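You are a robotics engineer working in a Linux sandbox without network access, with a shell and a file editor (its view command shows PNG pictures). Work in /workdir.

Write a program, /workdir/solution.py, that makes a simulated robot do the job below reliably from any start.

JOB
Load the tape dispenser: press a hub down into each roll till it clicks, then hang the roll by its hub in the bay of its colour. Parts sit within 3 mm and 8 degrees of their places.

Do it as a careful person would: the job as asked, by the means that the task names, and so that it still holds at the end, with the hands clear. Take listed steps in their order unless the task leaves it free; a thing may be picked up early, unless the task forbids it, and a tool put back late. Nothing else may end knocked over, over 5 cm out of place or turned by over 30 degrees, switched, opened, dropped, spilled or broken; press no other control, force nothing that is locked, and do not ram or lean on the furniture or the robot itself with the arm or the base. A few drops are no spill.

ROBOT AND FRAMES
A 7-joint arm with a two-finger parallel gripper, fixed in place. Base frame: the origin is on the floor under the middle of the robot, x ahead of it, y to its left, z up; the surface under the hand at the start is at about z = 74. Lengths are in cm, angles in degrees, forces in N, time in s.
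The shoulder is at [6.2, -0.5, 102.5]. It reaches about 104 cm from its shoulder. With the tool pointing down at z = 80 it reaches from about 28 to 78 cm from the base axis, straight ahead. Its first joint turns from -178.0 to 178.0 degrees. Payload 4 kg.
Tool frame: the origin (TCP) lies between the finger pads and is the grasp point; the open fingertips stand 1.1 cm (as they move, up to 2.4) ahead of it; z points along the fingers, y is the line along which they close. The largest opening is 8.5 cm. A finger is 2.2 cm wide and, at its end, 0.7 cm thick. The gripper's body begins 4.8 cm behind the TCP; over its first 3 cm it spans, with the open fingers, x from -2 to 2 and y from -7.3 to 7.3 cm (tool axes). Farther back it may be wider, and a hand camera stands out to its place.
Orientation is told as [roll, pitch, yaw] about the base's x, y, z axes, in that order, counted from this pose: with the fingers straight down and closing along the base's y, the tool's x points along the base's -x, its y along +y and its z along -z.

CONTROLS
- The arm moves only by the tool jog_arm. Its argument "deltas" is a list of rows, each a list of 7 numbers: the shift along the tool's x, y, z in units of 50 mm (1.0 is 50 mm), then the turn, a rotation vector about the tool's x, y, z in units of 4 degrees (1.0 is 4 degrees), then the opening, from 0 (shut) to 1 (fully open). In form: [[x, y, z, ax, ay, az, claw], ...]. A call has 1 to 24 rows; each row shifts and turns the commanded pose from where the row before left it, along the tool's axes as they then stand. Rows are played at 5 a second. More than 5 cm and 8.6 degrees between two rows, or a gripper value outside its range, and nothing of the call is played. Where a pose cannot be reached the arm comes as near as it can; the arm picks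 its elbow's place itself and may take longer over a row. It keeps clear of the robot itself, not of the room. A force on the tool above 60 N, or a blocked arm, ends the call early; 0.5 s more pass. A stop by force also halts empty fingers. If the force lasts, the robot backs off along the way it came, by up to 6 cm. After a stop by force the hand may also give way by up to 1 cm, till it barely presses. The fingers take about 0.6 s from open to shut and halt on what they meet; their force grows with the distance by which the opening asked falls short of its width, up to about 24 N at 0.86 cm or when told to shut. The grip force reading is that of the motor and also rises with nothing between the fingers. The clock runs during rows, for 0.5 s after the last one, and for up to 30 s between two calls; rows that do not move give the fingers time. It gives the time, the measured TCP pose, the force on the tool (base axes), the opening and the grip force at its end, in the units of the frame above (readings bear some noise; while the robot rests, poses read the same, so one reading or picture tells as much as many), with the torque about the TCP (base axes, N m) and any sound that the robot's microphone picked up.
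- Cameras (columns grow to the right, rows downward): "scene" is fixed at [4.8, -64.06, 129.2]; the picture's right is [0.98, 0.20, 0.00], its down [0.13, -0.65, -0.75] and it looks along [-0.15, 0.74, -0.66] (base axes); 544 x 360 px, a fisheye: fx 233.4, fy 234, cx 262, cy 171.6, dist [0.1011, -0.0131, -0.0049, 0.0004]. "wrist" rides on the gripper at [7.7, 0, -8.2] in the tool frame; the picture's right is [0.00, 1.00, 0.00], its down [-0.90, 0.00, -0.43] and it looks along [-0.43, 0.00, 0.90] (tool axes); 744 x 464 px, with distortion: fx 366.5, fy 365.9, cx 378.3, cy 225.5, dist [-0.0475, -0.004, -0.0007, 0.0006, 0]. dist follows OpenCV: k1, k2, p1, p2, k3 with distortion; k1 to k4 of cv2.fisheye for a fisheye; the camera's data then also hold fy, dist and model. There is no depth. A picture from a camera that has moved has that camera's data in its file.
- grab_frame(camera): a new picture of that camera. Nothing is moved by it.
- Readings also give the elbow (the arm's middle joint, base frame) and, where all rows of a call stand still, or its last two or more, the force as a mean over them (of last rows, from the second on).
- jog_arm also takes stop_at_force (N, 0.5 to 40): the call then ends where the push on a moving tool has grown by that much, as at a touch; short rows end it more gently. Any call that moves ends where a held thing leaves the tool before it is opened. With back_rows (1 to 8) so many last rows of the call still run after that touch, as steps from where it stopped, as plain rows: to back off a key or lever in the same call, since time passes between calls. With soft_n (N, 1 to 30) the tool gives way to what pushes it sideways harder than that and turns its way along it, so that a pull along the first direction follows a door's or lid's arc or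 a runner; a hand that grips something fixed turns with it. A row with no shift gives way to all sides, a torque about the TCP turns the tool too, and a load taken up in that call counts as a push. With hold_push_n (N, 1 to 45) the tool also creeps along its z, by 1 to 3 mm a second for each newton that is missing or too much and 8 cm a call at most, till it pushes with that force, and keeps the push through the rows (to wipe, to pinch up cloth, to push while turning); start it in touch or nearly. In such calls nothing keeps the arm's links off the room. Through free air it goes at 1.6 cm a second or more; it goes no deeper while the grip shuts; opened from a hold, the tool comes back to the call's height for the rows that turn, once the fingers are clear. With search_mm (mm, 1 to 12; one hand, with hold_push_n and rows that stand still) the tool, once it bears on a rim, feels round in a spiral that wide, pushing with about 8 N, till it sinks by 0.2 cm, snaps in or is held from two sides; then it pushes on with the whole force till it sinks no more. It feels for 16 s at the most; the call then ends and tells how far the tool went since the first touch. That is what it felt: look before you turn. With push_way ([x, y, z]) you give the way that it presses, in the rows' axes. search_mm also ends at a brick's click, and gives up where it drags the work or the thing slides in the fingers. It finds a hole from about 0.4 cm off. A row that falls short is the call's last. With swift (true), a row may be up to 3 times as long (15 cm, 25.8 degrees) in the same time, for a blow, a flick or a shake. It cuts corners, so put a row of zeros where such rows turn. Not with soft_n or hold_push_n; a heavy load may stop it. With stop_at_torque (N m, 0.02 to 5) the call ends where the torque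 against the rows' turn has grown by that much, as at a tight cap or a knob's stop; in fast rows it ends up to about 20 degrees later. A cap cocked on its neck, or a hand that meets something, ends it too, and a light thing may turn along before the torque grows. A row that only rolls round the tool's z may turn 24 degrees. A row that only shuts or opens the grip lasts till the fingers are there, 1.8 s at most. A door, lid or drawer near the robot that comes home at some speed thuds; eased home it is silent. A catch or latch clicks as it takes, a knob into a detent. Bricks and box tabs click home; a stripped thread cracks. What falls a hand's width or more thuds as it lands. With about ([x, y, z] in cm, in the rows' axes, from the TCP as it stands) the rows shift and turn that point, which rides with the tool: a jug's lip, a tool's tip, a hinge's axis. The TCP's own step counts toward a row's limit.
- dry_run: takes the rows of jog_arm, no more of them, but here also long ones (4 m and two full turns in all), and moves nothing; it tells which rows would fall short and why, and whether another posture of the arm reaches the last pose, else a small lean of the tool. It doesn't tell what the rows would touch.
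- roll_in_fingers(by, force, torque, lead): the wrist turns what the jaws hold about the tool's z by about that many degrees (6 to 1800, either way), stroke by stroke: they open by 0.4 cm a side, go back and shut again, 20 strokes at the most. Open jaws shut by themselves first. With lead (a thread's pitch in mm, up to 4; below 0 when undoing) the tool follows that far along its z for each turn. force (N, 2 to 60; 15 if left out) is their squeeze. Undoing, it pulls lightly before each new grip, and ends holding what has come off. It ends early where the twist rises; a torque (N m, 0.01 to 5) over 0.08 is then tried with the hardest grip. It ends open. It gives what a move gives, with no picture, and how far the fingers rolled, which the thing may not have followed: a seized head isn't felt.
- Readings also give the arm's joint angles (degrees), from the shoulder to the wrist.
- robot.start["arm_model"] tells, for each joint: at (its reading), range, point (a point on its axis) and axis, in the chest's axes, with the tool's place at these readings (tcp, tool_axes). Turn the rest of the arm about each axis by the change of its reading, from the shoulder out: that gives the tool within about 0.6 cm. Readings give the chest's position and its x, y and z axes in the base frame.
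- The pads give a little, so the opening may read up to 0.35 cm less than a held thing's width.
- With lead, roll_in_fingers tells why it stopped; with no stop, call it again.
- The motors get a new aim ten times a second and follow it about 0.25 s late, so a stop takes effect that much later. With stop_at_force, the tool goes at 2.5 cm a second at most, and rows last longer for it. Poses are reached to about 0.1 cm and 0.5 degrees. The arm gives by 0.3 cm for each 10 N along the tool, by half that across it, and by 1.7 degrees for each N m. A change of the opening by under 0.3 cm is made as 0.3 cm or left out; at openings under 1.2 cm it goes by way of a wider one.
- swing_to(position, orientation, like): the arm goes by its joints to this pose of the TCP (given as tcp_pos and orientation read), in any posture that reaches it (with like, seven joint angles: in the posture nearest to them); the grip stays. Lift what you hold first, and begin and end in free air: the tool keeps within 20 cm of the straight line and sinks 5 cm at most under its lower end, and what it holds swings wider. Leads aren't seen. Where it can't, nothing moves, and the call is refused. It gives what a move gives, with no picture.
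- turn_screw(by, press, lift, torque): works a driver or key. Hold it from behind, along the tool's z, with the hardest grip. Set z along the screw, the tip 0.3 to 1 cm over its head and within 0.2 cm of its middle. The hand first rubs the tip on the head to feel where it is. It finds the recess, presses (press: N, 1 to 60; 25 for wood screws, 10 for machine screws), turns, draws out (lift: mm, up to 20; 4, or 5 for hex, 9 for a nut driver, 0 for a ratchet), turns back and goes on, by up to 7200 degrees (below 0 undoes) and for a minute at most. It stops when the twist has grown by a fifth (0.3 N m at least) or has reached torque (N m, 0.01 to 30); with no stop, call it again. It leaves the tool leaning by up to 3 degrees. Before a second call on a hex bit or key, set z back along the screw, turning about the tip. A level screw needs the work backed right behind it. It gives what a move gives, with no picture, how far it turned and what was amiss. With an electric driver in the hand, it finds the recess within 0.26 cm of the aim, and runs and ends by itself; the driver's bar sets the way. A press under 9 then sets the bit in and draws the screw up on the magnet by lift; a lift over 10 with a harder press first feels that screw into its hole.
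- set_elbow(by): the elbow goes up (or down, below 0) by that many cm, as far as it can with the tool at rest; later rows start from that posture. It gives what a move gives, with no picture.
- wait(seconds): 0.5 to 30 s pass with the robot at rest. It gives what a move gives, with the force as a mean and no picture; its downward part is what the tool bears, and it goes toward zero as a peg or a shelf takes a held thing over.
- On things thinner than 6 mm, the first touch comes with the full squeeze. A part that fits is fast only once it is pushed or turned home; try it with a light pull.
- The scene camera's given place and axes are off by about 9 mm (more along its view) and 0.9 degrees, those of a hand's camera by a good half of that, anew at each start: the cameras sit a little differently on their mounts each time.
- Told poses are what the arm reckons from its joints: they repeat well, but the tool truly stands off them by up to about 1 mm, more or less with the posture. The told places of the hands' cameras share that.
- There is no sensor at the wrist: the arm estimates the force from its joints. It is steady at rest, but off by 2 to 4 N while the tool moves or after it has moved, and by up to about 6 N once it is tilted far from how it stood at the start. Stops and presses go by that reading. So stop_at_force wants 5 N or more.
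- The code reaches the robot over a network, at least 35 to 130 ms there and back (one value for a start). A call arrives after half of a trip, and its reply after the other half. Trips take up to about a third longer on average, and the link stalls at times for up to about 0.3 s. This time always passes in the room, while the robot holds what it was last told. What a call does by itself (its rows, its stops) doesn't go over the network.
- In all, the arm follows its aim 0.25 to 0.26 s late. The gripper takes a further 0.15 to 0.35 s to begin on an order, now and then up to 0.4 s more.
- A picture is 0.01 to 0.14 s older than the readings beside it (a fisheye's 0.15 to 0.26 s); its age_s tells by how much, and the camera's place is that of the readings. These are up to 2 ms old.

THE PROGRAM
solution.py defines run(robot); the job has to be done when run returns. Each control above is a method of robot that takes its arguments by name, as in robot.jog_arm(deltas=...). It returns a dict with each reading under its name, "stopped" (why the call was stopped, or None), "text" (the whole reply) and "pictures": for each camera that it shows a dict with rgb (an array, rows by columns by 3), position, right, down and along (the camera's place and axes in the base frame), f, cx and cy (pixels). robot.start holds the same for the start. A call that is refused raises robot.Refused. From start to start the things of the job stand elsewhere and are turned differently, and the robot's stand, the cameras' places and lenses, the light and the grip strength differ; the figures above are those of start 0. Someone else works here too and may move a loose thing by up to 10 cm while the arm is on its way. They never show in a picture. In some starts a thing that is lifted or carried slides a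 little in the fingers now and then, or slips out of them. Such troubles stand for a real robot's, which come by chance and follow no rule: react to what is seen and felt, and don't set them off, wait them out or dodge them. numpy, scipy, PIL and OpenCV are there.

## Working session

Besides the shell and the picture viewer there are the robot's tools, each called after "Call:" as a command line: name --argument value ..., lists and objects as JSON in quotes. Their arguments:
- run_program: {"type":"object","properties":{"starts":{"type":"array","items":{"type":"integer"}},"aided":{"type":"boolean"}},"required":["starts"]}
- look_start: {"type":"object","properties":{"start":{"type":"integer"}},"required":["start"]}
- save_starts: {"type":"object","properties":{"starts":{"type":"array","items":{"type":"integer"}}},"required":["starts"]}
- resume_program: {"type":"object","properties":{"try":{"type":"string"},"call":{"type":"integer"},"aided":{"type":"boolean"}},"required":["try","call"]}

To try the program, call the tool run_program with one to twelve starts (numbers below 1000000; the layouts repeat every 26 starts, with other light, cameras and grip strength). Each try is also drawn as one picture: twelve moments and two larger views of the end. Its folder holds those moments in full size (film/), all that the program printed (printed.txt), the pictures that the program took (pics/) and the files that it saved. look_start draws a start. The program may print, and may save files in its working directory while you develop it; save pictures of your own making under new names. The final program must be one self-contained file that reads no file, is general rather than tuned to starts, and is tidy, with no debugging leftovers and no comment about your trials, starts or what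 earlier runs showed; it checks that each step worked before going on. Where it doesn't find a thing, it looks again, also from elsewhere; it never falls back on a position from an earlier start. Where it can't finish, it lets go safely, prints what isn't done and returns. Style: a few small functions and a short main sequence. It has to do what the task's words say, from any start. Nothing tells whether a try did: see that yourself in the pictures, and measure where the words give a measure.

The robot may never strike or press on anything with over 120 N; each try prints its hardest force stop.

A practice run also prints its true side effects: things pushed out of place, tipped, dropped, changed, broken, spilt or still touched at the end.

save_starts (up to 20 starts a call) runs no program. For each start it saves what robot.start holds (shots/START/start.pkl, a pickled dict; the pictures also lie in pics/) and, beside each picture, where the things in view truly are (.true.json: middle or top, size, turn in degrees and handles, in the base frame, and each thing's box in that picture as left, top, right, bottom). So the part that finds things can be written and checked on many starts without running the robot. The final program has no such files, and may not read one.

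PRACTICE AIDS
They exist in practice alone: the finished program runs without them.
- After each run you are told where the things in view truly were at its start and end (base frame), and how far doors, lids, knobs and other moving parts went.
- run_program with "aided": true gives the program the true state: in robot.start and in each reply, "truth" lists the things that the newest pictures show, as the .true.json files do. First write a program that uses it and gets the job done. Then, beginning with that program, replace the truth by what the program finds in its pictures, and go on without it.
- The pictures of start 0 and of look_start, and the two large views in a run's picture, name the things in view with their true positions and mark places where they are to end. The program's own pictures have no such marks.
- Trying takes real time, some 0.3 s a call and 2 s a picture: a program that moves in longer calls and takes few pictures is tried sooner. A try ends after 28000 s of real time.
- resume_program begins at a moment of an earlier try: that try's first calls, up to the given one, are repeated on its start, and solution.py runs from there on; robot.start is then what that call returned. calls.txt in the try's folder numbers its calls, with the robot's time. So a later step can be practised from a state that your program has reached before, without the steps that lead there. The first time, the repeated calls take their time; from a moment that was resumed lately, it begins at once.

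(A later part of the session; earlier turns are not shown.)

```bash
cd /workdir && cat src/c_arm.py src/e_plan.py
```

```text
# ---------------------------------------------------------------- the arm

class Arm:
    """The robot's controls and its kinematics."""

    def __init__(self, robot):
        self.robot, self.reply, self.asked = robot, robot.start, robot.start["gripper_width"]
        model = robot.start["arm_model"]
        chest = pose(robot.start["chest position"], np.array(robot.start["chest axes"]).T)
        self.zero, self.limits = np.array(model["at"]), np.array(model["range"])
        self.pivots = apply(chest, np.array(model["point"]))
        self.hinges = unit(np.array(model["axis"]) @ chest[:3, :3].T)
        self.home = chest @ pose(model["tcp"], np.array(model["tool_axes"]).T)
        self.mount, self.held, self.ordered, self.clicked = np.eye(4), None, self.tool, False

    @property
    def tool(self):
        return pose(self.reply["tcp_pos"], Rotation.from_euler("xyz", self.reply["orientation"], True).as_matrix() @ DOWN)

    @property
    def joints(self):
        return np.array(self.reply["joint angles"])

    @property
    def opening(self):
        return min(round(self.reply["gripper_width"], 1), 8.5)

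    @property
    def points(self):
        """The surface of the hand and of what it holds, in the tool's frame."""
        held = [apply(self.held.frame, skin(self.held.shape))] if self.held else []
        return np.vstack([hand_points(self.opening), *held])

    def forward(self, joints):
        """For each posture: the tool's pose, and a point on and the axis of each joint."""
        frames, pivots, hinges = np.tile(np.eye(4), (len(joints), 1, 1)), [], []
        for change, pivot, hinge in zip((joints - self.zero).T, self.pivots, self.hinges):
            pivots.append(frames[:, :3, :3] @ pivot + frames[:, :3, 3])
            hinges.append(frames[:, :3, :3] @ hinge)
            frames[:, :3, :3] = frames[:, :3, :3] @ turn(np.outer(change, hinge))
            frames[:, :3, 3] = pivots[-1] - frames[:, :3, :3] @ pivot
        return frames @ self.home, np.stack(pivots, 1), np.stack(hinges, 1)

    def may_reach(self, tools):
        """A quick test whether the wrist would be within the arm's length of the shoulder."""
        wrist = (tools @ inv(self.home) @ np.r_[self.pivots[5], 1])[..., :3]
        return norm(wrist - self.pivots[1], axis=-1) < norm(np.diff(self.pivots[1:6:2], axis=0), axis=1).sum() + 1

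    def solve(self, tools, joints, turning=1.0):
        """Postures near the given ones for the tool poses, and whether they reach them. turning weighs the tool's axes."""
        joints = joints.copy()
        for _ in range(22):
            frames, pivots, hinges = self.forward(joints)
            twist = Rotation.from_matrix(tools[:, :3, :3] @ frames[:, :3, :3].swapaxes(1, 2)).as_rotvec()
            error = np.hstack([(tools - frames)[:, :3, 3] / 30, turning * twist])
            slopes = np.dstack([np.cross(hinges, frames[:, None, :3, 3] - pivots) / 30, turning * hinges])
            slopes[:, 2] = 0
            step = (slopes @ np.linalg.solve(slopes.swapaxes(1, 2) @ slopes + 2e-3 * np.eye(6), error[..., None]))[..., 0]
            joints += np.degrees(step / np.maximum(1, 2 * abs(step).max(1, keepdims=True)))
            joints[:, 3] = joints[:, 3].clip(min=5)
        return joints, norm(error, axis=1) < 0.004

    def ease(self, joints):
        """How well a posture keeps off the joint limits and the straight elbow and wrist; below 0 is unfit."""
        room = np.minimum(joints - self.limits[:, 0], self.limits[:, 1] - joints).min(-1)
        room = np.minimum(room, np.minimum(joints[..., 3] - 8, 1.5 * abs(joints[..., 5]) - 10))
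        return np.where(room < 4, -np.inf, room.clip(max=20) / 20 + 0.5 - abs(joints[..., 2]) / 200 - abs(joints[..., 4]) / 700)

    def postures(self, tools, hovers):
        """The easiest posture at each hover pose from which the matching tool pose is reached, with its ease."""
        swivels = (0, -22, 22, -45, 45)
        seeds = np.array([[np.degrees(np.arctan2(t[1, 3], t[0, 3])), 40, s, 70, 0, 50, 0] for s in swivels for t in tools])
        low, low_reached = self.solve(np.tile(tools, (len(swivels), 1, 1)), seeds)
        high, high_reached = self.solve(np.tile(hovers, (len(swivels), 1, 1)), low)
        both = np.stack([low, high])
        both = np.concatenate([both, both * (1, 1, 1, 1, 1, -1, 1) + (0, 0, 0, 0, 180, 0, 180)], 1)
        both -= np.round(both[0] / 360) * 360
        reached = np.tile(low_reached & high_reached & (abs(high - low).max(1) < 40), 2)
        ease = np.where(reached, self.ease(both).min(0), -np.inf).reshape(-1, len(tools))
        best = ease.argmax(0), np.arange(len(tools))
        return both[1].reshape(-1, len(tools), 7)[best], ease[best]

    def note(self, reply):
        self.reply = reply
        self.clicked |= any(sound in str(reply.get("heard")) for sound in ("snap", "click"))
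        if reply["stopped"]:
            self.ordered = self.tool
        if self.held and (self.opening < self.asked + 0.25 or "left the tool" in str(reply["stopped"])):
            self.held = None
            raise Setback("the thing is not in the fingers")

    def play(self, rows, **options):
        self.note(self.robot.jog_arm(deltas=[[*map(float, row), min(self.asked / 8.5, 1.0)] for row in rows], **options))

    def slide(self, goal, step=2.0, force=None):
        """Moves the tool straight to a pose. Returns False if something stopped it on the way."""
        change, self.ordered = inv(self.ordered) @ goal, goal
        twist = Rotation.from_matrix(change[:3, :3]).as_rotvec(degrees=True)
        count = int(max(norm(change[:3, 3]) / step, norm(twist) / 4)) + 1
        rows = [np.r_[change[:3, 3] @ turn(twist * i / count) / 5, twist / 4] / count for i in range(count)]
        for first in range(0, count, 24):
            self.play(rows[first:first + 24], **({"stop_at_force": force} if force else {}))
            if self.reply["stopped"]:
                return False
        return True

    def press(self):
        """Pushes down on what is under the fingers, and eases off again."""
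        start = self.ordered
        self.slide(shifted(start, -2.8 * Z), 0.12, 30)
        self.slide(start, 0.5)

    def feel_for_hole(self):
        """Rubs what the fingers grip round on the surface under it, till it sinks in."""
        self.play([np.zeros(6)] * 4, hold_push_n=25, search_mm=4, push_way=(-self.tool[2, :3]).tolist())
        self.ordered = self.tool

    def swing(self, joints, halvings=4):
        goal = self.forward(joints[None])[0][0]
        angles = Rotation.from_matrix(goal[:3, :3] @ DOWN).as_euler("xyz", True)
        try:
            reply = self.robot.swing_to(position=goal[:3, 3].tolist(), orientation=angles.tolist(), like=joints.tolist())
        except self.robot.Refused as refusal:
            if not halvings:
                raise Setback(f"a move was refused: {refusal}")
            self.swing((self.joints + joints) / 2, halvings - 1)
            return self.swing(joints, halvings - 1)
        self.ordered = goal
        self.note(reply)
        if reply["stopped"]:
            raise Setback(f"a move was stopped: {reply['stopped']}")

    def travel(self, joints, relief):
        for stop in route(self, relief, joints):
            self.swing(stop)

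    def fingers(self, opening):
        self.asked = opening
        self.play([np.zeros(6)] * 2)

    def look(self, past=None):
        """Takes a picture, in which the fingers are masked, and the held part too if the look is to go past it."""
        picture = self.robot.grab_frame(camera="wrist")["pictures"]["wrist"]
        held = [Thing(past.shape, self.tool @ past.frame)] if past else []
        return View(picture, [Thing(finger_shape(self.opening), self.tool), *held], self.mount)


# ---------------------------------------------------------------- keeping clear

class Relief:
    """Height maps of the things on the table, grown by ever wider margins."""

    CELL, CORNER, SIZE = 0.2, np.array([10, -80]), (550, 850)
    MARGINS = (0.12, 0.25, 0.5, 1.0, 2.0, 4.0, 6.0)

    def __init__(self, things, table):
        heights = np.full(self.SIZE, table, np.float32)
        for thing in things:
            for piece, planes in zip(thing.shape.pieces, thing.shape.planes):
                cells = self.cells(apply(thing.frame, piece))
                window = tuple(slice(low, high + 1) for low, high in zip(cells.min(0), cells.max(0)))
                places = np.moveaxis(np.mgrid[window], 0, -1) * self.CELL + self.CORNER
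                planes = planes @ inv(thing.frame)
                rise = np.where(abs(planes[:, 2]) < 1e-4, 1e-4, planes[:, 2])
                levels = -(places @ planes[:, :2].T + planes[:, 3]) / rise
                top = levels[..., rise > 0].min(-1)
                heights[window] = np.maximum(heights[window], np.where(top > levels[..., rise < 0].max(-1), top, 0))
        disks = [cv2.getStructuringElement(cv2.MORPH_ELLIPSE, (2 * round(m / self.CELL) + 1,) * 2) for m in self.MARGINS]
        self.heights, self.maps = heights, np.dstack([cv2.dilate(heights, disk) + m for disk, m in zip(disks, self.MARGINS)])

    def cells(self, points):
        return np.rint((points[..., :2] - self.CORNER) / self.CELL).astype(int).clip(0, np.subtract(self.SIZE, 1))

    def ground(self, points):
        """The points moved up or down onto the surface."""
        cells = self.cells(points)
        return points * (1, 1, 0) + self.heights[cells[..., 0], cells[..., 1], None] * Z

    def room(self, points):
        """How many of the margins each point keeps."""
        cells = self.cells(points)
        return (points[..., 2:] > self.maps[cells[..., 0], cells[..., 1]]).sum(-1)

    def hand_room(self, tools, points):
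        """The margins kept by the hand at each tool pose. Its body is allowed one less than its fingers."""
        return (self.room(apply(tools, points)) - (points[:, 2] < -4)).min(-1).clip(0)

    def arm_clear(self, arm, joints):
        pivots = arm.forward(joints)[1]
        forearm = np.linspace(pivots[:, 3], pivots[:, 5], 8, axis=1)
        return (self.room(forearm) == len(self.MARGINS)).all(1)


def straight_ways(arm, start, goal):
    """Ways between two postures that keep the fingers near the straight line, the lowest first."""
    shares = np.linspace(0, 1, int(abs(goal - start).max() / 45) + 3)[:, None]
    joints = start + shares * (goal - start)
    tools = arm.forward(joints)[0]
    line = tools[0, :3, 3] + shares * (tools[-1, :3, 3] - tools[0, :3, 3])
    for rise in (0, 1.5, 3, 5, 8, 12):
        tools[:, :3, 3] = line + rise * Z
        yield arm.solve(tools, joints, turning=0.1)[0][1:-1]


def random_ways(start, goal):
    """The direct way between two postures, then ever more roundabout ones."""
    for attempt in range(1500):
        shares = np.sort(RANDOM.uniform(0, 1, min(attempt, 1 + attempt % 2)))
        wander = RANDOM.normal((0, -1, 0, 0.5, 0, 0, 0), (0.5, 0.6, 0.5, 1, 1, 1, 1), (len(shares), 7))
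        yield start + np.outer(shares, goal - start) + wander * (2 + attempt / 50)


def route(arm, relief, goal):
    """Postures to pass on a way to the goal posture that keeps the hand clear, and a held part low."""
    start, points = arm.joints, arm.points
    ends = arm.forward(np.array([start, goal]))[0]
    wanted = min(4, relief.hand_room(ends, points).min())
    floor = min(TABLE + 8, apply(ends, points)[..., 2].min() - 0.5)
    for stops in itertools.chain(straight_ways(arm, start, goal) if arm.held else [], random_ways(start, goal)):
        legs = list(itertools.pairwise([start, *stops.clip(arm.limits[:, 0] + 5, arm.limits[:, 1] - 5), goal]))
        joints = np.vstack([spread(a, b, 4) for a, b in legs])
        tools = arm.forward(joints)[0]
        if (norm(tools[:, :2, 3], axis=1).min() > 35 and apply(tools, points)[..., 2].min() > floor
                and relief.hand_room(tools, points).min() >= wanted and relief.arm_clear(arm, joints).all()):
            return [stop for a, b in legs for stop in np.linspace(a, b, int(abs(b - a).max() / 90) + 2)[1:]]
    raise Setback("no clear way was found")
# ---------------------------------------------------------------- choosing grips

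HOVER = 7.0
SPINS = np.array([pose(axes=axes) for axes in headings(10)])
ROOM_MERIT = np.array([-np.inf, -2.5, 0, 1, 1.5, 1.7, 1.7, 1.7])


def grip(lean, across, depth, width, height):
    """A thing's pose in the tool frame.

    Its axis leans from the back of the hand towards the camera. The point at that height on its
    axis lies across from the middle of the pads and by depth behind the fingertips.
    """
    axes = turn((180 - lean) * Y)
    return pose((across, 0, fingertip(width) - depth) - height * axes[:, 2], axes)


class Handling:
    """One way to take a thing: its width there, the opening of the fingers, and the grips to choose from."""

    def __init__(self, width, opening, grips):
        self.width, self.opening, self.grips = width, opening, np.array(grips)
        self.points = hand_points(width, opening)


def hub_handling(width, play, heights, leans, acrosses, depth):
    """All such grips in which the pads keep off the wider parts of the hub."""
    wider = skin(HUB, 0.3)[abs(skin(HUB, 0.3)[:, 1]) > width / 2 + 0.02]
    grips = [grip(lean, across, depth, width, height) for height, lean, across in grid(heights, leans, acrosses)]
    inside = [(abs(x) < 1.3) & (z < fingertip(width) + 0.2) for x, _, z in (apply(g, wider).T for g in grips)]
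    return Handling(width, width + play, [g for g, hit in zip(grips, inside) if not hit.any()])


BY_FLANGE = Handling(3.1, 4.3, [grip(lean, -across * np.clip(lean / 20, -1, 1), 0.6, 3.1, 1.1)
                                for lean in range(-40, 81, 10) for across in (0.45, 0.15)])
STEEP = (-120, -100, -80, -60, 60, 70, 80, 90, 100, 110, 120, 135)
ANY_HUB_HOLD = [hub_handling(3.1, 1.0, [1.1], STEEP, (-0.6, 0, 0.6), 0.55),
                hub_handling(2.6, 1.0, [0, -0.4], STEEP, (-0.7, 0, 0.7), 0.5),
                hub_handling(0.8, 0.9, [-1.95, 1.95], STEEP, (-0.7, 0.7), 0.4),
                Handling(4.5, 5.4, [pose((across, 0, fingertip(4.5) - 0.45), turn(side * X))
                                    for across, side in grid((-0.6, 0, 0.6), (-90, 90))])]
RIM_GRIPS = [grip(lean, 0, 1.0, 5.6, 1.1 * abs(np.sin(np.radians(lean))) + np.cos(np.radians(lean)) - 0.55)
             for lean in (-50, -40, -20, 20, 40, 50, 60, 70, 80)]
BY_RIM = Handling(5.6, 7.0, RIM_GRIPS + [g @ OVER for g in RIM_GRIPS])
BY_PIN = Handling(0.8, 1.8, [grip(lean, -0.65 * np.sign(lean), 0, 0.8, 1.25 + 0.45 * abs(np.sin(np.radians(lean))))
                             for lean in (-20, -10, 10, 20, 30, 40)])
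BY_EITHER_PIN = Handling(0.8, 1.8, [shifted(g @ side, 0.1 * Z) for g in BY_PIN.grips for side in (np.eye(4), OVER)])
USUAL_HOLD = {HUB: BY_FLANGE, ROLL: BY_RIM, LOADED_ROLL: BY_RIM}
ANY_HOLD = {HUB: ANY_HUB_HOLD, ROLL: [BY_RIM], LOADED_ROLL: [BY_RIM, BY_EITHER_PIN]}
HANDY_GRIPS = {HUB: BY_FLANGE.grips[-5:-4], ROLL: BY_RIM.grips[3::9], LOADED_ROLL: BY_RIM.grips[5::9]}
RESTING_TILTS = {HUB: (81,), ROLL: (0, 180), LOADED_ROLL: (28, 152)}


def raised(tools, by):
    """The tool poses lifted as steeply as the fingers can go without moving along their closing line."""
    closing, result = tools[..., :3, 1], tools.copy()
    result[..., :3, 3] += by * unit(Z - closing * closing[..., 2:])
    return result


class Choice:
    """For each grip and each frame of a round thing: the best tool pose, the posture above it, and their merit."""

    def __init__(self, arm, relief, frames, grips, points):
        tools = np.array(frames)[None, :, None] @ SPINS @ inv(grips)[:, None, None]
        merit, joints = np.full(tools.shape[:3], -np.inf), np.zeros(tools.shape[:3] + (7,))
        usable = (tools[..., 2, 2] < -0.1) & (abs(tools[..., 2, 1]) < 0.45) & arm.may_reach(tools)
        merit[usable] = ROOM_MERIT[[relief.hand_room(np.array([t, raised(t, 2)]), points).min() for t in tools[usable]]]
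        usable = np.isfinite(merit)
        if usable.any():
            joints[usable], ease = arm.postures(tools[usable], raised(tools[usable], HOVER))
            merit[usable] += ease - 3 * abs(tools[usable][:, 2, 1]) - 1.3 * tools[usable][:, 2, 0] ** 4
        best = *np.indices(merit.shape[:2]), merit.argmax(2)
        self.merit, self.tool, self.joints = merit[best], tools[best], joints[best]


class Goals:
    """Frames in which a part may be set down, and how welcome each is.

    They ride on the target, if there is one. The part may go in deeper by sink, as far as the fingers allow.
    """

    def __init__(self, target, frames, bonus=0, sink=0):
        self.target, self.frames, self.bonus, self.sink = target, np.array(frames), bonus, sink
        self.origin = target and target.frame

    def now(self, i):
        return self.target.frame @ inv(self.origin) @ self.frames[i] if self.target else self.frames[i]


class Move:
    """The best way to take a part with one handling, so that it can be set down in one of the goals."""

    def __init__(self, scene, part, handling, goals):
        self.part, self.handling, self.goals, self.merit = part, handling, goals, -np.inf
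        relief = scene.relief(part)
        picks = Choice(scene.arm, relief, [part.frame], handling.grips, handling.points)
        best = [i for i in np.argsort(-picks.merit[:, 0])[:12] if np.isfinite(picks.merit[i, 0])]
        if best:
            places = Choice(scene.arm, relief, goals.frames, handling.grips[best], handling.points)
            merit = (picks.merit[best] + places.merit + goals.bonus).max(1) + RANDOM.normal(0, 0.1 * scene.stray, len(best))
            i = best[merit.argmax()]
            self.merit, self.grip, self.tool, self.joints = merit.max(), handling.grips[i], picks.tool[i, 0], picks.joints[i, 0]


def aims(scene, part):
    """Where a part has to go next. Far rolls get their hubs first, while the hand still has room beside them."""
    if part.shape is HUB:
        return [Goals(roll, [pose(roll.centre + 1.5 * Z)], norm(roll.centre[:2]) / 15 - 5, sink=1.3) for roll in scene.ready_for(part)]
    if part.shape is LOADED_ROLL:
        return [Goals(scene.fixtures["dispenser"], scene.seats(name), (1, 0)) for name in TINTS if scene.rolls[name] is part]
    relief = scene.relief(part)
    frames = [shifted(hole, 0.1 * Z) for hole in scene.holes() if relief.room(hole[:3, 3] + 2 * circle(8)).min() > 1]
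    return [Goals(scene.fixtures["roll block"], frames, sink=0.1)] if frames else []


def resting_places(scene, part):
    """Where a part can be laid down on the mat, best so that it is handy for taking it up again."""
    relief, shape = scene.relief(part), part.shape
    spots = apply(scene.fixtures["mat"].frame, grid(np.arange(-22, 0, 3), np.arange(-24, 25, 3), [0.6]))
    spots = spots[np.argsort(norm(spots[:, :2] - (58, 0), axis=1) - 100 * relief.room(spots + 4.2 * Z))[:24:2]]
    frames = [pose(spot + resting(shape, tilt), axes) for spot in spots for tilt in RESTING_TILTS[shape] for axes in headings(45, tilt)]
    handy = Choice(scene.arm, relief, frames, HANDY_GRIPS[shape], USUAL_HOLD[shape].points).merit.max(0).clip(min=-2)
    askew = [pose(spots[0] + resting(shape, tilt), axes) for tilt in (20, 50, 139) for axes in headings(60, tilt)]
    return Goals(None, frames + askew, np.r_[handy - 3.5, np.full(len(askew), -12)], sink=0.3)
```

```bash
cd /workdir && cat src/d_scene.py
```

```text
# ---------------------------------------------------------------- finding the things

LENS = pose((7.7, 0, -8.2), np.array([(0, 1, 0), (-0.902, 0, -0.431), (-0.431, 0, 0.902)]).T)
LOOKOUTS = [(57, -20, 22), (57, 8, 22), (57, 34, 22), (72, 30, 36), (72, 5, 36), (72, -20, 36)]
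CLOSE_LOOKS = [(32, 0), (22, 0), (25, 80), (25, -80)]
MOUNT_OFFSETS = np.vstack([np.zeros(3), 0.8 * circle(6), 2 * Z, -2 * Z, 1.5 * circle(8)])
MAT_TINT = np.array([80, 110, 80])
TINTS = {"cream": (205, 172, 122), "red": (170, 45, 36), "blue": (54, 80, 138), "green": (64, 124, 56)}


def aim(target, distance, heading, lean):
    """The tool pose from which the camera sees the target, with the fingers leaning towards heading."""
    axes = turn((heading - 180) * Z) @ turn(lean * Y) @ DOWN
    return pose(target - axes @ apply(LENS, distance * Z), axes)


def tint_gaps(found):
    """How unlike each found colour is to each of the rolls' tints, with little regard to brightness."""
    gaps = np.log(np.array(found) + 15)[..., None, :] - np.log(np.array(list(TINTS.values())) + 15)
    return norm(gaps - 0.7 * gaps.mean(-1, keepdims=True), axis=-1)


def by_colour(items, found):
    """Gives each of the colours' names to one of the items, by the colours found on them."""
    return {name: items[i] for name, i in zip(TINTS, linear_sum_assignment(tint_gaps(found).T)[1])}


def is_pale(rgb):
    red, green, blue = np.moveaxis(rgb, -1, 0)
    return (red > 0.97 * green) & (red < 1.55 * blue) & (green > 90)


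def rolls_on(block):
    return [Thing(ROLL, pose(hole + 0.95 * Z)) for hole in apply(block.frame, HOLES)]


def in_bore(roll):
    """The frames of a hub that stands in a roll, more or less deep."""
    return [pose(roll.centre + height * Z) for height in (0.2, 0.75, 1.3)]


def resting(shape, tilt):
    """How high the middle of a round part stands over a surface that it touches at this tilt."""
    return -(np.vstack(shape.pieces) @ tipped(0, tilt)[2]).min() * Z


def is_supported(roll, relief):
    """Whether a roll rests on what is under it, neither up in the air nor sunk into it."""
    whole, tape = (apply(roll.frame, skin(shape)) for shape in (roll.shape, ROLL))
    return relief.room(whole).min() < 3 and np.quantile((tape - relief.ground(tape))[:, 2], 0.05) > -0.5


def all_ways(step):
    return [axes for tilt in np.arange(step / 2, 180, step) for axes in headings(step / np.sin(np.radians(tilt)), tilt)]


class Chart:
    """The table as seen from above, at a height over the known things. Colours are scaled to the mat's tint."""

    CELL = 0.4

    def __init__(self, views, things, height):
        xs, ys = np.arange(34, 108, self.CELL), np.arange(-52, 62, self.CELL)
        self.ground = Relief(things, TABLE).ground(grid(xs, ys, [0]).reshape(len(xs), len(ys), 3))
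        self.places = self.ground + height * Z
        rgb = colours(views, self.places.reshape(-1, 3)).reshape(self.places.shape)
        green = self.share(rgb[..., 1] > 1.1 * rgb[..., ::2].max(-1), 2) > 0.7
        count, labels, stats, _ = cv2.connectedComponentsWithStats(green.astype(np.uint8))
        if count < 2 or stats[1:, 4].max() * self.CELL ** 2 < 500:
            raise Setback("the mat was not found")
        self.mat = labels == 1 + stats[1:, 4].argmax()
        self.balance = MAT_TINT / np.median(rgb[self.mat], 0)
        self.rgb = (rgb * self.balance).astype(np.float32)
        red, green, blue = np.moveaxis(self.rgb, 2, 0)
        self.wood = (red > 1.6 * blue) & (red > green) & (green > 1.2 * blue)
        self.dark = (green < 100) & ~self.mat

    def share(self, mask, width):
        return cv2.blur(mask.astype(np.float32), (round(width / self.CELL),) * 2)

    def local(self, thing):
        return np.moveaxis(apply(inv(thing.frame), self.places), 2, 0)

    def blobs(self):
        """Where edges of all directions meet, unlike along a plain border."""
        gx, gy = (cv2.Sobel(np.log(self.rgb + 20), cv2.CV_32F, *order, scale=1 / 8) for order in ((1, 0), (0, 1)))
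        weight = 1 / ((gx * gx + gy * gy).sum(2) + 0.04 ** 2)
        xx, xy, yy = (cv2.GaussianBlur(p.sum(2) * weight, (0, 0), 3.5) for p in (gx * gx, gx * gy, gy * gy))
        return xx + yy - np.hypot(xx - yy, 2 * xy) > 0.25


class Scene:
    """What is known of the things on the table, and the looking that it takes."""

    def __init__(self, arm):
        self.arm, self.fixtures, self.rolls, self.hubs, self.bays = arm, {}, {}, [], {}
        self.lifted, self.laid_down, self.tries, self.stray = None, [], [], 0

    @property
    def things(self):
        return [t for t in (*self.fixtures.values(), *self.rolls.values(), *self.hubs) if t.present]

    def parts(self, shape):
        return [thing for thing in self.things if thing.shape is shape]

    def others(self, *without):
        return [thing for thing in self.things if thing not in without]

    def relief(self, *without):
        if "leaflet" not in self.fixtures:
            return Relief([], TABLE + 8)
        return Relief([Thing(SURROUNDINGS, self.fixtures["mat"].frame), *self.others(*without)], TABLE)

    def holes(self):
        """The frames of a roll that lies on a hole of the block, either way up."""
        return [roll.frame @ side for roll in rolls_on(self.fixtures["roll block"]) for side in (np.eye(4), OVER)]

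    def seats(self, name):
        """The frames of a roll that hangs in the bay of this colour, either way round."""
        return [self.fixtures["dispenser"].frame @ pose(SEAT + self.bays[name] * X, tipped(way, 90)) for way in (0, 180)]

    def filled(self):
        """The rolls on the block in which a hub stands, each with that hub."""
        return {roll: hub for roll in self.parts(ROLL) for hub in self.parts(HUB)
                if hub.sits_in(in_bore(roll)) and roll.sits_in(self.holes(), 1.0)}

    def strayed(self):
        """The empty rolls that do not lie on a hole of the block."""
        return [roll for roll in self.parts(ROLL) if roll not in self.filled() and not roll.sits_in(self.holes(), 0.7)]

    def ready_for(self, hub):
        """The rolls that lie on a hole of the block, with no other hub in or on them."""
        rivals = [other for other in self.parts(HUB) if other is not hub]
        return [roll for roll in self.parts(ROLL) if roll.sits_in(self.holes(), 0.7) and roll.apart_from(rivals)]

    def undone(self):
        """The colours of the rolls that do not yet hang by their hubs in their bays."""
        loaded = self.parts(LOADED_ROLL)
        return [name for name in TINTS if self.rolls.get(name) not in loaded or not self.rolls[name].sits_in(self.seats(name))]

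    def tries_on(self, part):
        """How often a step was begun on such a part where this one now is."""
        return sum(tried.shape is part.shape and norm(tried.centre - part.centre) < 1.5 for tried in self.tries)

    def look_from(self, tools):
        """Takes a picture from one of the tool poses, the earlier the better."""
        tools, relief = np.array(tools), self.relief()
        joints, ease = self.arm.postures(tools, tools)
        merit = np.where(relief.hand_room(tools, self.arm.points) >= 5, ease, -np.inf) - 0.2 * np.arange(len(tools))
        if merit.max() == -np.inf:
            raise OutOfReach("no place to look from was in reach")
        self.arm.travel(joints[merit.argmax()], relief)
        return self.arm.look(past=self.arm.held)

    def look_at(self, target, distance, side=0, swivel=0):
        bearing = np.degrees(np.arctan2(target[1], target[0]))
        return self.look_from([shifted(aim(target, distance + back, bearing + swivel * part, lean), turn(bearing * Z) @ Y * side)
                               for back in (0, 6) for part in (1, 0.6) for lean in (22, 32, 44)])

    def survey(self):
        """Looks over the whole table and finds all things afresh."""
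        held = [self.lifted] if self.arm.held else []
        if not held:
            self.arm.fingers(8.5)
        places = np.array(LOOKOUTS) + RANDOM.uniform(-self.stray, self.stray, (len(LOOKOUTS), 3))
        views = [self.look_from([aim(np.array([x, y, TABLE]), 41, 0, lean + more) for more in (0, 8)]) for x, y, lean in places]
        self.find_fixtures(views)
        self.hubs, self.laid_down = [part for part in held if part.shape is HUB], []
        self.find_rolls(views, Chart(views, self.fixtures.values(), 1.8), held)
        missing = sum(roll.shape is ROLL for roll in self.rolls.values()) - len(self.hubs)
        if missing:
            self.find_hubs(views, Chart(views, self.things, 1.3), missing)

    def find(self, name, shape, views, centres, rotations):
        """Confirms a fixture where it was last seen, or else searches for it."""
        thing = self.fixtures.get(name)
        if thing:
            before = thing.share
            fit([thing], views, self.things, FLAT, (3, 2, 2))
        if not thing or thing.share < 0.85 * before:
            guesses = search(shape, views, centres, rotations, blur=2, count=5)
            thing = guesses and best_fit(guesses, views, [], FLAT, (8, 5, 3, 2))
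        if not thing or thing.share < 0.3:
            raise Setback(f"the {name} was not found")
        self.fixtures[name] = thing
        return thing

    def find_fixtures(self, views):
        chart = Chart(views, [], 0.6)
        axes = turn(((cv2.minAreaRect(chart.places[chart.mat][:, :2].astype(np.float32))[2] + 45) % 90 - 45) * Z)
        x, y, _ = (chart.places[chart.mat] @ axes).T
        middle = axes @ (x.min() + 27.6, (y.min() + y.max()) / 2, TABLE)
        x, y, _ = chart.local(Thing(MAT, pose(middle, axes)))
        covered = (abs(x + 8) < 20) & (abs(y) < 31) & (chart.share(chart.mat, 9) < 0.2)
        wooden = chart.places[covered & (chart.share(chart.wood, 15) > 0.3)]
        if "roll block" not in self.fixtures:
            self.calibrate(views, wooden)
        block = self.find("roll block", ROLL_BLOCK, views, wooden, headings(3, span=90))
        self.find("mat", MAT, views, around(middle, 2, 0.4), [axes @ a for a in headings(1, span=6)])
        self.find("leaflet", LEAFLET, views, chart.places[(abs(x - 8) < 5) & (abs(y) < 5)], [axes @ a for a in headings(2, span=30)])
        covered &= norm(chart.places - block.centre, axis=2) > 13
        self.find("hub block", HUB_BLOCK, views, chart.places[covered & (chart.share(chart.wood, 9) > 0.6)], headings(3, span=90))
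        dark = chart.share(chart.dark, 16) * covered
        self.find("dispenser", DISPENSER, views, chart.places[(dark > 0.8 * dark.max()) & covered], headings(4))

    def calibrate(self, views, places):
        """Finds how the camera truly sits on the hand, from pictures of the rolls taken from several sides."""
        close = []
        for offset in MOUNT_OFFSETS:
            self.arm.mount[:] = pose(offset)
            for guess in search(LADEN_BLOCK, views, places, headings(3, span=90), blur=3):
                close = close or [self.look_at(guess.centre, far, swivel=by) for far, by in CLOSE_LOOKS]
                block = Thing(ROLL_BLOCK, guess.frame)
                fit([block], views + close, rolls_on(block), FLAT, (24, 20, 20, 16, 12, 10, 8, 6, 5), calibrate=True)
                things = [block, *rolls_on(block)]
                fit(things, views + close, things, FLAT, (8, 6, 5, 3, 3, 2, 2, 2), calibrate=True)
                if np.median([thing.share for thing in things]) > 0.7:
                    self.fixtures["roll block"] = block
                    for view in views:
                        view.mask_hand()
                    return
        self.arm.mount[:] = np.eye(4)
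        raise Setback("the camera could not be calibrated")

    def sort_colours(self, views, chart):
        """Tells which roll on the block and which bay has which colour."""
        rolls = [best_fit(search(ROLL, views, around(roll.centre, 1, 0.2), [np.eye(3)]) + [roll], views, [], FLAT)
                 for roll in rolls_on(self.fixtures["roll block"])]
        self.rolls = by_colour(rolls, [tint(roll, views, rolls) * chart.balance for roll in rolls])
        strips = [apply(self.fixtures["dispenser"].frame, grid((x - 0.4, x, x + 0.4), np.arange(-2, 5.1, 0.5), [0.82])) for x in BAYS]
        self.bays = by_colour(BAYS, [np.median(colours(views, strip), 0) * chart.balance for strip in strips])

    def within_reach(self, chart):
        """The part of the chart that is on the table and not behind the leaflet."""
        x, y, _ = chart.local(self.fixtures["mat"])
        along, across, _ = chart.local(self.fixtures["leaflet"])
        return (abs(y) < 47) & (x > -38) & (x < 22) & ((along < -0.5) | (abs(across) > 22))

    def sift(self, guesses, views, suits):
        """Fits the guesses, and yields those that suit and prove to be real, the best first."""
        for guess in guesses:
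            fit([guess], views, self.things, FLAT if abs(guess.axis[2]) > 0.999 else FREE * 0.3, (4, 3, 3, 2, 2))
        false = []
        for guess in sorted(guesses, key=lambda guess: -guess.share):
            known = [part for part in self.things if part.shape in (HUB, LOADED_ROLL, guess.shape)]
            if guess.share > 0.36 and len(false) < 5 and guess.apart_from(known + false) and suits(guess):
                if self.is_trusted(guess) or self.examine(guess) and guess.apart_from(known) and suits(guess):
                    yield guess
                else:
                    false.append(guess)

    def is_trusted(self, part):
        """Whether a part does without a closer look: it fits well and has given no trouble, or the hand is full."""
        orderly = part.level or any(part.sits_in(self.seats(name)) for name in TINTS)
        return bool(self.arm.held) or orderly and part.share > 0.6 and not self.tries_on(part)

    def examine(self, part):
        """Looks closely at a part from three sides, to learn just how it lies. Returns whether it is there."""
        self.arm.fingers(8.5)
        try:
            views = [self.look_at(part.centre, 20, side) for side in (-8, 0, 8)]
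        except OutOfReach:
            return False
        centres = around(part.centre, 1.2, 0.15, (-0.4, 0, 0.4))
        guesses = search(part.shape, views, centres, all_ways(12.5), blur=1.4, count=8)
        found = best_fit([*guesses, Thing(part.shape, part.frame)], views, self.others(part), FREE)
        flipped = best_fit([Thing(part.shape, found.frame @ OVER)], views, self.others(part), FREE)
        found = flipped if flipped.share > found.share else found
        part.frame, part.share = found.frame, found.share
        return part.share > (0.48 if part.shape is HUB else 0.58)

    def find_rolls(self, views, chart, held):
        """Looks for each roll where it was last seen, then in the holes and bays and wherever its colour shows."""
        def suits(found):
            gaps = tint_gaps(tint(found, views, self.things) * chart.balance)
            return gaps.argmin() == colour and is_supported(found, self.relief())

        if not self.rolls:
            self.sort_colours(views, chart)
        for roll in self.rolls.values():
            roll.present = False
        for widely, (colour, roll) in itertools.product((False, True), enumerate(self.rolls.values())):
            if not roll.present and roll not in held:
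                guesses = self.roll_guesses(roll.shape, views, chart, colour) if widely else [Thing(roll.shape, roll.frame)]
                for found in itertools.islice(self.sift(guesses, views, suits), 1):
                    roll.frame, roll.share, roll.present = found.frame, found.share, True

    def roll_guesses(self, shape, views, chart, colour):
        unlike = chart.share(tint_gaps(chart.rgb)[..., colour].clip(max=0.5), 2.8) + ~self.within_reach(chart)
        ground = chart.ground.reshape(-1, 3)[np.argsort(unlike.ravel())[:700]]
        centres = np.vstack([ground + height * Z for height in np.arange(1.0, 5.6, 0.6)])
        sockets = self.holes() + [seat for name in TINTS for seat in self.seats(name)]
        return [Thing(shape, frame) for frame in sockets] + search(shape, views, centres, all_ways(20), blur=2, count=25)

    def find_hubs(self, views, chart, count):
        """Looks for so many hubs: lying about wherever a pale spot shows, or standing in their block or in a roll."""
        likely = self.within_reach(chart) & chart.blobs() & (chart.share(is_pale(chart.rgb), 1.2) > 0.7)
        ground = (chart.ground[likely][:, None] + grid((-0.1, 0.1), (-0.1, 0.1), [0])).reshape(-1, 3)
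        guesses = [Thing(HUB, pose(place)) for place in apply(self.fixtures["hub block"].frame, HUB_STANDS)]
        guesses += [Thing(HUB, frame) for roll in self.parts(ROLL) for frame in in_bore(roll)]
        for tilt in (81, 139):
            guesses += search(HUB, views, ground + resting(HUB, tilt), headings(10, tilt), count=30)
        found = self.sift(guesses, views, lambda hub: is_pale(tint(hub, views, self.things) * chart.balance))
        for hub in itertools.islice(found, count):
            self.hubs.append(hub)

    def confirm(self, thing, view, others=(), freedom=FLAT, slack=0):
        """Corrects a thing's pose by one more picture, if it is off by more than the slack, or finds that it has gone."""
        nearby = search(thing.shape, [view], around(thing.centre, 1, 0.1), [thing.frame[:3, :3]], blur=2)
        for way in (freedom, FREE):
            guesses = [Thing(thing.shape, guess.frame) for guess in (thing, *nearby)]
            found = best_fit(guesses, [view], [*others, *self.others(thing)], way)
            if found.share > np.clip(0.65 * thing.share, 0.3, 0.5):
                thing.frame = found.frame if norm(found.centre - thing.centre) > slack else thing.frame
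                return
        raise Setback("a thing is not where it should be")
```

```bash
cd /workdir && cat src/f_job.py; cat dev/dbg.py; cat lg.sh
```

```text
# ---------------------------------------------------------------- taking and setting down

def lower(arm, tool, force=8):
    """Comes down to a tool pose, feeling for the last part of the way. Returns by how much it fell short."""
    if arm.slide(raised(tool, 3.2), 0.5, 12):
        arm.slide(tool, 0.15, force)
    return arm.tool[2, 3] - tool[2, 3]


def back_off(scene):
    """Lifts the hand, if it is down among the things."""
    arm = scene.arm
    if scene.relief().hand_room(arm.tool, arm.points) < 6:
        arm.slide(shifted(arm.ordered, HOVER * Z) if arm.held else raised(arm.ordered, HOVER), 1.0)


def grasp(arm, handling):
    arm.fingers(max(handling.width - 1.1, 0))
    if abs(arm.opening - handling.width + 0.1) > 0.35:
        arm.fingers(handling.opening)
        raise Setback("the fingers did not close on the part")


def take(scene, move):
    arm, part = scene.arm, move.part
    arm.fingers(move.handling.opening)
    arm.travel(move.joints, scene.relief())
    before = part.frame
    scene.confirm(part, arm.look())
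    if lower(arm, part.frame @ inv(before) @ move.tool) > 0.3:
        raise Setback("the fingers met something")
    grasp(arm, move.handling)
    arm.held, scene.lifted, part.present = Thing(part.shape, move.grip), part, False
    if not arm.slide(shifted(arm.ordered, HOVER * Z), 0.8):
        raise Setback("the part could not be lifted")


def locate_held(scene, view):
    """Measures how the held part sits in the fingers, unless it is hidden, and returns it as it stands in the room."""
    arm, tool = scene.arm, scene.arm.tool
    held, others = Thing(arm.held.shape, tool @ arm.held.frame), view.hand + scene.things
    if visible(held.edges(view.eye)[0], held, view, others).mean() < 0.4:
        return held
    slides = np.arange(-1.2, 1.3, 0.1)
    centres = held.centre + grid(slides, [0], slides) @ tool[:3, :3].T
    guesses = [Thing(held.shape, held.frame), *search(held.shape, [view], centres, [held.frame[:3, :3]], blur=2)]
    found = best_fit(guesses, [view], others, SLIDING, (6, 4, 3, 2))
    fit([found], [view], others, SLIDING + (0, 0, 0, 0.5, 0.5, 0.5), (3, 3, 2, 2))
    if found.share < 0.55:
        rotations = [turn(by * tool[:3, 1]) @ held.frame[:3, :3] for by in range(-90, 91, 6)]
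        guesses = search(held.shape, [view], 2 * centres - held.centre, rotations, blur=2, count=6) or guesses
        turned = best_fit(guesses, [view], others, FREE)
        found = turned if turned.share > found.share + 0.2 else found
    if found.share < 0.35 or abs((found.centre - held.centre) @ tool[:3, 1]) > 0.5:
        return held
    arm.held.frame = inv(tool) @ found.frame
    return found


def aligned(arm, goal):
    """The tool pose nearest to the present one that brings the held part to the goal, in any spin about its axis."""
    axis = (arm.tool @ arm.held.frame)[:3, 2]
    axes = turn(unit(np.cross(axis, goal[:3, 2])) * angle(axis, goal[:3, 2])) @ arm.tool[:3, :3]
    return pose(goal[:3, 3] - axes @ arm.held.frame[:3, 3], axes)


def lower_held(scene, goal, sink, points):
    """Lowers the held part into the goal, a little aside along its axis if it catches. Returns by how much it missed."""
    arm, relief, short = scene.arm, scene.relief(), 2.7
    arm.slide(shifted(aligned(arm, goal), 3 * Z), 0.5, 12)
    locate_held(scene, arm.look())
    tools = np.array([shifted(aligned(arm, goal), -deeper * Z) for deeper in np.arange(0, sink + 0.05, 0.1)])
    tool = tools[(relief.hand_room(tools[1:], points) >= 2).sum()]
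    for aside in (0, 0.18, -0.18):
        end = shifted(tool, aside * goal[:3, 2] * (1, 1, 0))
        arm.slide(shifted(end, (short + 0.3) * Z))
        arm.slide(end, 0.15, 8)
        short = arm.tool[2, 3] - end[2, 3]
        if short < 0.35 or sink:
            break
    return short


def deliver(scene, goals):
    """Brings the held part into one of the goals and lets go of it there. Returns whether it could."""
    arm, part = scene.arm, scene.lifted
    for _ in range(3):
        hold = Handling(arm.opening, arm.opening + 1.2, [arm.held.frame])
        choice = Choice(arm, scene.relief(), goals.frames, hold.grips, hold.points)
        merit = choice.merit[0] + goals.bonus + RANDOM.normal(0, 0.1 * scene.stray, len(goals.frames))
        if merit.max() == -np.inf:
            break
        arm.travel(choice.joints[0, merit.argmax()], scene.relief())
        view = arm.look()
        held = locate_held(scene, view)
        if goals.target:
            scene.confirm(goals.target, view, [held], slack=0.25)
        goal = goals.now(merit.argmax())
        if angle(held.axis, goal[:3, 2]) < 10 and seat(scene, goal, goals, hold.points):
            part.frame, part.present, arm.held = shifted(goal, -goals.sink * Z), True, None
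            arm.fingers(hold.opening)
            back_off(scene)
            if not goals.target and not scene.examine(part):
                raise Setback("a part did not stay where it was laid")
            return True
        back_off(scene)
    return False


def seat(scene, goal, goals, points):
    """Lowers the held part, and tells whether it got far enough down without giving way in the fingers."""
    short = lower_held(scene, goal, goals.sink, points)
    if not goals.target:
        return short < 1.5
    meant = scene.arm.tool @ scene.arm.held.frame
    return short < 0.35 and (not goals.sink or locate_held(scene, scene.arm.look()).sits_in([meant], 0.5))


def set_down(scene, first):
    """Delivers the held part to the first of these goals that works, or else lays it on the mat."""
    if not any(deliver(scene, goals) for goals in first):
        deliver(scene, resting_places(scene, scene.lifted))
        raise Setback("a part could not be put in its place")


def transfer(scene, part):
    """Moves a part to one of its aims, or first lays it down handier. Returns False if it cannot be taken."""
    moves = [Move(scene, part, USUAL_HOLD[part.shape], goals) for goals in aims(scene, part)]
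    if all(move.merit < 2.5 for move in moves) and part not in scene.laid_down:
        goals = resting_places(scene, part)
        moves += [Move(scene, part, handling, goals) for handling in ANY_HOLD[part.shape]]
        scene.laid_down.append(part)
    if all(move.merit == -np.inf for move in moves):
        return False
    move = max(moves, key=lambda move: move.merit)
    take(scene, move)
    set_down(scene, [move.goals])
    return True


# ---------------------------------------------------------------- the job

def press_home(scene, hub, roll):
    """Takes a hub that stands in a roll by its pin, brings it over the block's hole and presses it till it clicks."""
    arm = scene.arm
    choice = Choice(arm, scene.relief(roll, hub), [pose(roll.centre)], BY_PIN.grips, BY_PIN.points)
    best = np.unravel_index(choice.merit.argmax(), choice.merit.shape)
    if choice.merit[best] == -np.inf:
        return False
    from_roll, arm.clicked = shifted(choice.tool[best], -roll.centre), False
    arm.fingers(BY_PIN.opening)
    arm.travel(choice.joints[best], scene.relief())
    view = arm.look()
    for thing, freedom in ((scene.fixtures["roll block"], FLAT), (roll, FLAT), (hub, SLIDING)):
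        scene.confirm(thing, view, freedom=freedom)
    if roll not in scene.filled():
        raise Setback("a hub does not stand straight in its roll")
    hole = min((frame[:3, 3] for frame in scene.holes()), key=lambda hole: norm(hole - roll.centre))
    lower(arm, shifted(from_roll, roll.centre + 0.3 * Z), 6)
    grasp(arm, BY_PIN)
    arm.slide(shifted(arm.ordered, (hole - roll.centre) * (1, 1, 0)), 0.1)
    roll.frame, hub.frame = pose(hole), pose(hole + 0.2 * Z)
    for action in (arm.press, arm.feel_for_hole, arm.press):
        if not arm.clicked:
            action()
    arm.fingers(BY_PIN.opening)
    if not arm.clicked:
        raise Setback("a hub did not click")
    roll.shape, hub.present = LOADED_ROLL, False
    back_off(scene)
    return True


def hang(scene, roll, name):
    """Hangs a roll in its bay, and looks how it has come to rest."""
    if not transfer(scene, roll):
        return False
    if name not in scene.undone():
        scene.confirm(roll, scene.look_at(roll.centre, 22), freedom=FREE)
        if name in scene.undone():
            raise Setback("a roll does not hang straight")
    return True


def due_steps(scene):
    """What can be done next, in the order of the job: each a function, the part that it moves, and more arguments."""
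    filled = scene.filled()
    hangs = [(hang, scene.rolls[name], name) for name in scene.undone() if scene.rolls[name] in scene.parts(LOADED_ROLL)]
    return ([(press_home, hub, roll) for roll, hub in filled.items()]
            + [(transfer, roll) for roll in scene.strayed()]
            + [(transfer, hub) for hub in scene.parts(HUB) if hub not in filled.values() and scene.ready_for(hub)]
            + sorted(hangs, key=lambda step: norm(step[1].centre)))


def next_step(scene):
    """Does the first step that is due, putting off those that have failed before. Returns False if none can be done."""
    for step, part, *arguments in sorted(due_steps(scene), key=lambda due: scene.tries_on(due[1]) // 2):
        scene.tries.append(Thing(part.shape, part.frame))
        if step(scene, part, *arguments):
            return True
    return False


def let_go_safely(scene):
    """Sets what is still held down on whatever is under it, and lifts the hand clear."""
    arm = scene.arm
    if arm.held:
        arm.held = None
        arm.slide(shifted(arm.ordered, (TABLE + 3 - arm.ordered[2, 3]) * Z), 0.3, 8)
        arm.fingers(min(arm.opening + 1.2, 8.5))
    back_off(scene)


def run(robot):
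    scene = Scene(Arm(robot))
    for attempt in range(30):
        scene.stray = min(attempt, 4)
        try:
            back_off(scene)
            if scene.arm.held:
                scene.survey()
                set_down(scene, aims(scene, scene.lifted))
            scene.survey()
            if not scene.undone():
                return print("All four rolls hang in their bays.")
            while next_step(scene):
                pass
        except (Setback, robot.Refused) as setback:
            print(f"Looking again: {setback}.")
    let_go_safely(scene)
    print("Not seen to hang in its bay at the end:", ", ".join(scene.undone()) or "the last roll")

# ---- debugging wrappers (not part of the final program)
import pickle, time, traceback
np.set_printoptions(suppress=True, linewidth=200, precision=2, legacy='1.25')
LOG = open('log.txt', 'w'); STATE = dict(n=0, t=0, truth=None, view=None)
def log(*a): print(f"[{STATE['t']:.0f}]", *a, file=LOG, flush=True)
class Spy:
    def __init__(self, robot): self._r = robot; self.start = robot.start; self.Refused = robot.Refused; self.calls = 0
    def __getattr__(self, name):
        def call(**k):
            r = getattr(self._r, name)(**k); self.calls += 1; STATE['t'] = r.get('time', STATE['t'])
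            if name == 'grab_frame':
                STATE['truth'] = r.get('truth'); STATE['pic'] = r['pictures'][k['camera']]
            elif name == 'jog_arm' or r['stopped']:
                extra = {a: b for a, b in r.items() if a not in ('time', 'tcp_pos', 'orientation', 'force', 'moment', 'gripper_width', 'grasp_force', 'joint angles', 'elbow', 'chest position', 'chest axes', 'text', 'pictures', 'truth', 'mean force') and b and 'joints allow' not in a and not a.startswith('stopped in')}
                if r['stopped']: extra['stopped'] = r['stopped'][:90]
                log(f'  #{self.calls}', name[:3], len(k.get('deltas', [])), k.get('stop_at_force', ''), r['tcp_pos'], 'F', r['force'], 'w', r['gripper_width'], extra or '')
            return r
        return call
_look = Arm.look
def look(self, past=None):
    v = _look(self, past); v.n = STATE['n']; STATE['n'] += 1; v.truth = STATE['truth']
    d = dict(STATE['pic']); d.update(truth=v.truth, tcp=self.reply['tcp_pos'], ori=self.reply['orientation'], width=self.opening, mount=self.mount.copy())
    d['rgb'] = cv2.imencode('.png', d['rgb'])[1]
    pickle.dump(d, open(f'v{v.n:03}.pk', 'wb')); log('look', v.n, f'#{self.robot.calls}', self.joints.round()); return v
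Arm.look = look
NAMES = {id(s): n for n, s in list(globals().items()) if isinstance(s, Shape)}
_best_fit = best_fit
def best_fit(guesses, views, others, *a, **k):
    first = guesses[0].frame.copy() if guesses else None
    t = _best_fit(guesses, views, others, *a, **k); v = views[-1]; STATE['k'] = STATE.get('k', 0) + 1
    near = [np.array(u['centre']) for u in (v.truth or []) if 'centre' in u]
    log('fit', NAMES[id(t.shape)], 'view', v.n, f'share {t.share:.2f}', t.centre, t.axis, 'moved', t.centre - first[:3, 3], f'{angle(t.axis, first[:3, 2]):.1f}', ('err', min((t.centre - p for p in near), key=norm)) if near else '')
    if len(views) < 4:
        im = np.ascontiguousarray(v.image.clip(0, 255).astype(np.uint8)[..., ::-1])
        pts = t.edges(v.eye)[0]
        for p in v.project(pts[visible(pts, t, v, others)]): cv2.circle(im, tuple(np.round(p * 16).astype(int)), 9, (255, 0, 255), -1, cv2.LINE_AA, 4)
        cv2.putText(im, f'{NAMES[id(t.shape)]} {t.share:.2f}', (4, 40), 0, .6, (0, 255, 255), 1)
        cv2.imwrite(f"f{v.n:03}_{STATE['k']}.jpg", im)
    return t
def traced(name):
    f = globals()[name]
    def g(*a, **k):
        log('>', name, *[x for x in a if isinstance(x, (str, int, float, np.integer))])
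        r = f(*a, **k)
        if isinstance(r, (float, bool, np.bool_)): log('<', name, round(float(r), 2))
        return r
    globals()[name] = g
for _n in ('press_home', 'hang', 'take', 'lower', 'deliver', 'transfer', 'lower_held', 'back_off', 'let_go_safely', 'seat', 'set_down'):
    if _n in globals(): traced(_n)
_locate = locate_held
def locate_held(scene, view):
    arm = scene.arm; held = Thing(arm.held.shape, arm.tool @ arm.held.frame); e = held.edges(view.eye)[0]
    a, b = visible(e, held, view, view.hand + scene.things).sum(), visible(e, held, view, view.hand).sum()
    r = _locate(scene, view)
    near = [np.array(u['centre']) for u in (view.truth or []) if 'centre' in u]
    log('held', NAMES[id(held.shape)], f'view {view.n} seen {a}/{b}/{len(e)} share {r.share:.2f} shift', (r.centre - held.centre) @ arm.tool[:3, :3], f'{angle(r.axis, held.axis):.1f}', ('err', min((r.centre - p for p in near), key=norm)) if near else '')
    return r
_init = Setback.__init__
def init(self, *a): _init(self, *a); log('SETBACK', *a)
Setback.__init__ = init
_move = Move.__init__
def move(self, scene, thing, handling, *a, **k):
    _move(self, scene, thing, handling, *a, **k)
    if self.merit > -99: log(f"move w{handling.width} merit {self.merit:.1f} lean {np.degrees(np.arctan2(self.grip[0, 2], -self.grip[2, 2])):.0f}", self.goals.frames[0][:3, 3])
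Move.__init__ = move
_slide = Arm.slide
def slide(self, goal, *a, **k):
    r = _slide(self, goal, *a, **k); log('     off', (self.tool - goal)[:3, 3], f'{np.degrees(Rotation.from_matrix(self.tool[:3, :3] @ goal[:3, :3].T).magnitude()):.1f}'); return r
Arm.slide = slide
_route = route
def route(arm, relief, goal):
    t0 = time.process_time(); way = _route(arm, relief, goal)
    if arm.held:
        w = [arm.joints] + way; T = arm.forward(np.vstack([np.linspace(a, b, 12) for a, b in zip(w, w[1:])]))[0][:, :3, 3]
        log('carry', T[0].round(), T[-1].round(), 'min', T.min(0).round(), 'max', T.max(0).round(), len(way), f'{time.process_time() - t0:.1f}s')
    return way
_survey = Scene.survey
def survey(self):
    log('> survey'); _survey(self)
    log('survey', {k: (t.centre[:2].round(1).tolist(), round(t.share, 2)) for k, t in self.fixtures.items()})
    log('survey', {k: (t.centre.round(1).tolist(), int(angle(t.axis, Z)), round(t.share, 2), t.present) for k, t in self.rolls.items()})
    log('survey', [(t.centre.round(1).tolist(), int(angle(t.axis, Z)), round(t.share, 2)) for t in self.hubs])
Scene.survey = survey
_run = run
def run(robot):
    try: _run(Spy(robot))
    except Exception as e:
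        log(traceback.format_exc()); print('EXC', repr(e))
    log('END', time.process_time())
#!/bin/bash
# lg.sh dir [from-pattern] : compact log
sed -e "s/\"joints allow[^]]*\]//" -e "s/'mean force': \[[^]]*\],* *//" -e 's/{, */{/; s/, *}/}/; s/{}//' -e "s/array//g" -e "s/  */ /g" "$1/log.txt" | cut -c1-${W:-200}
```

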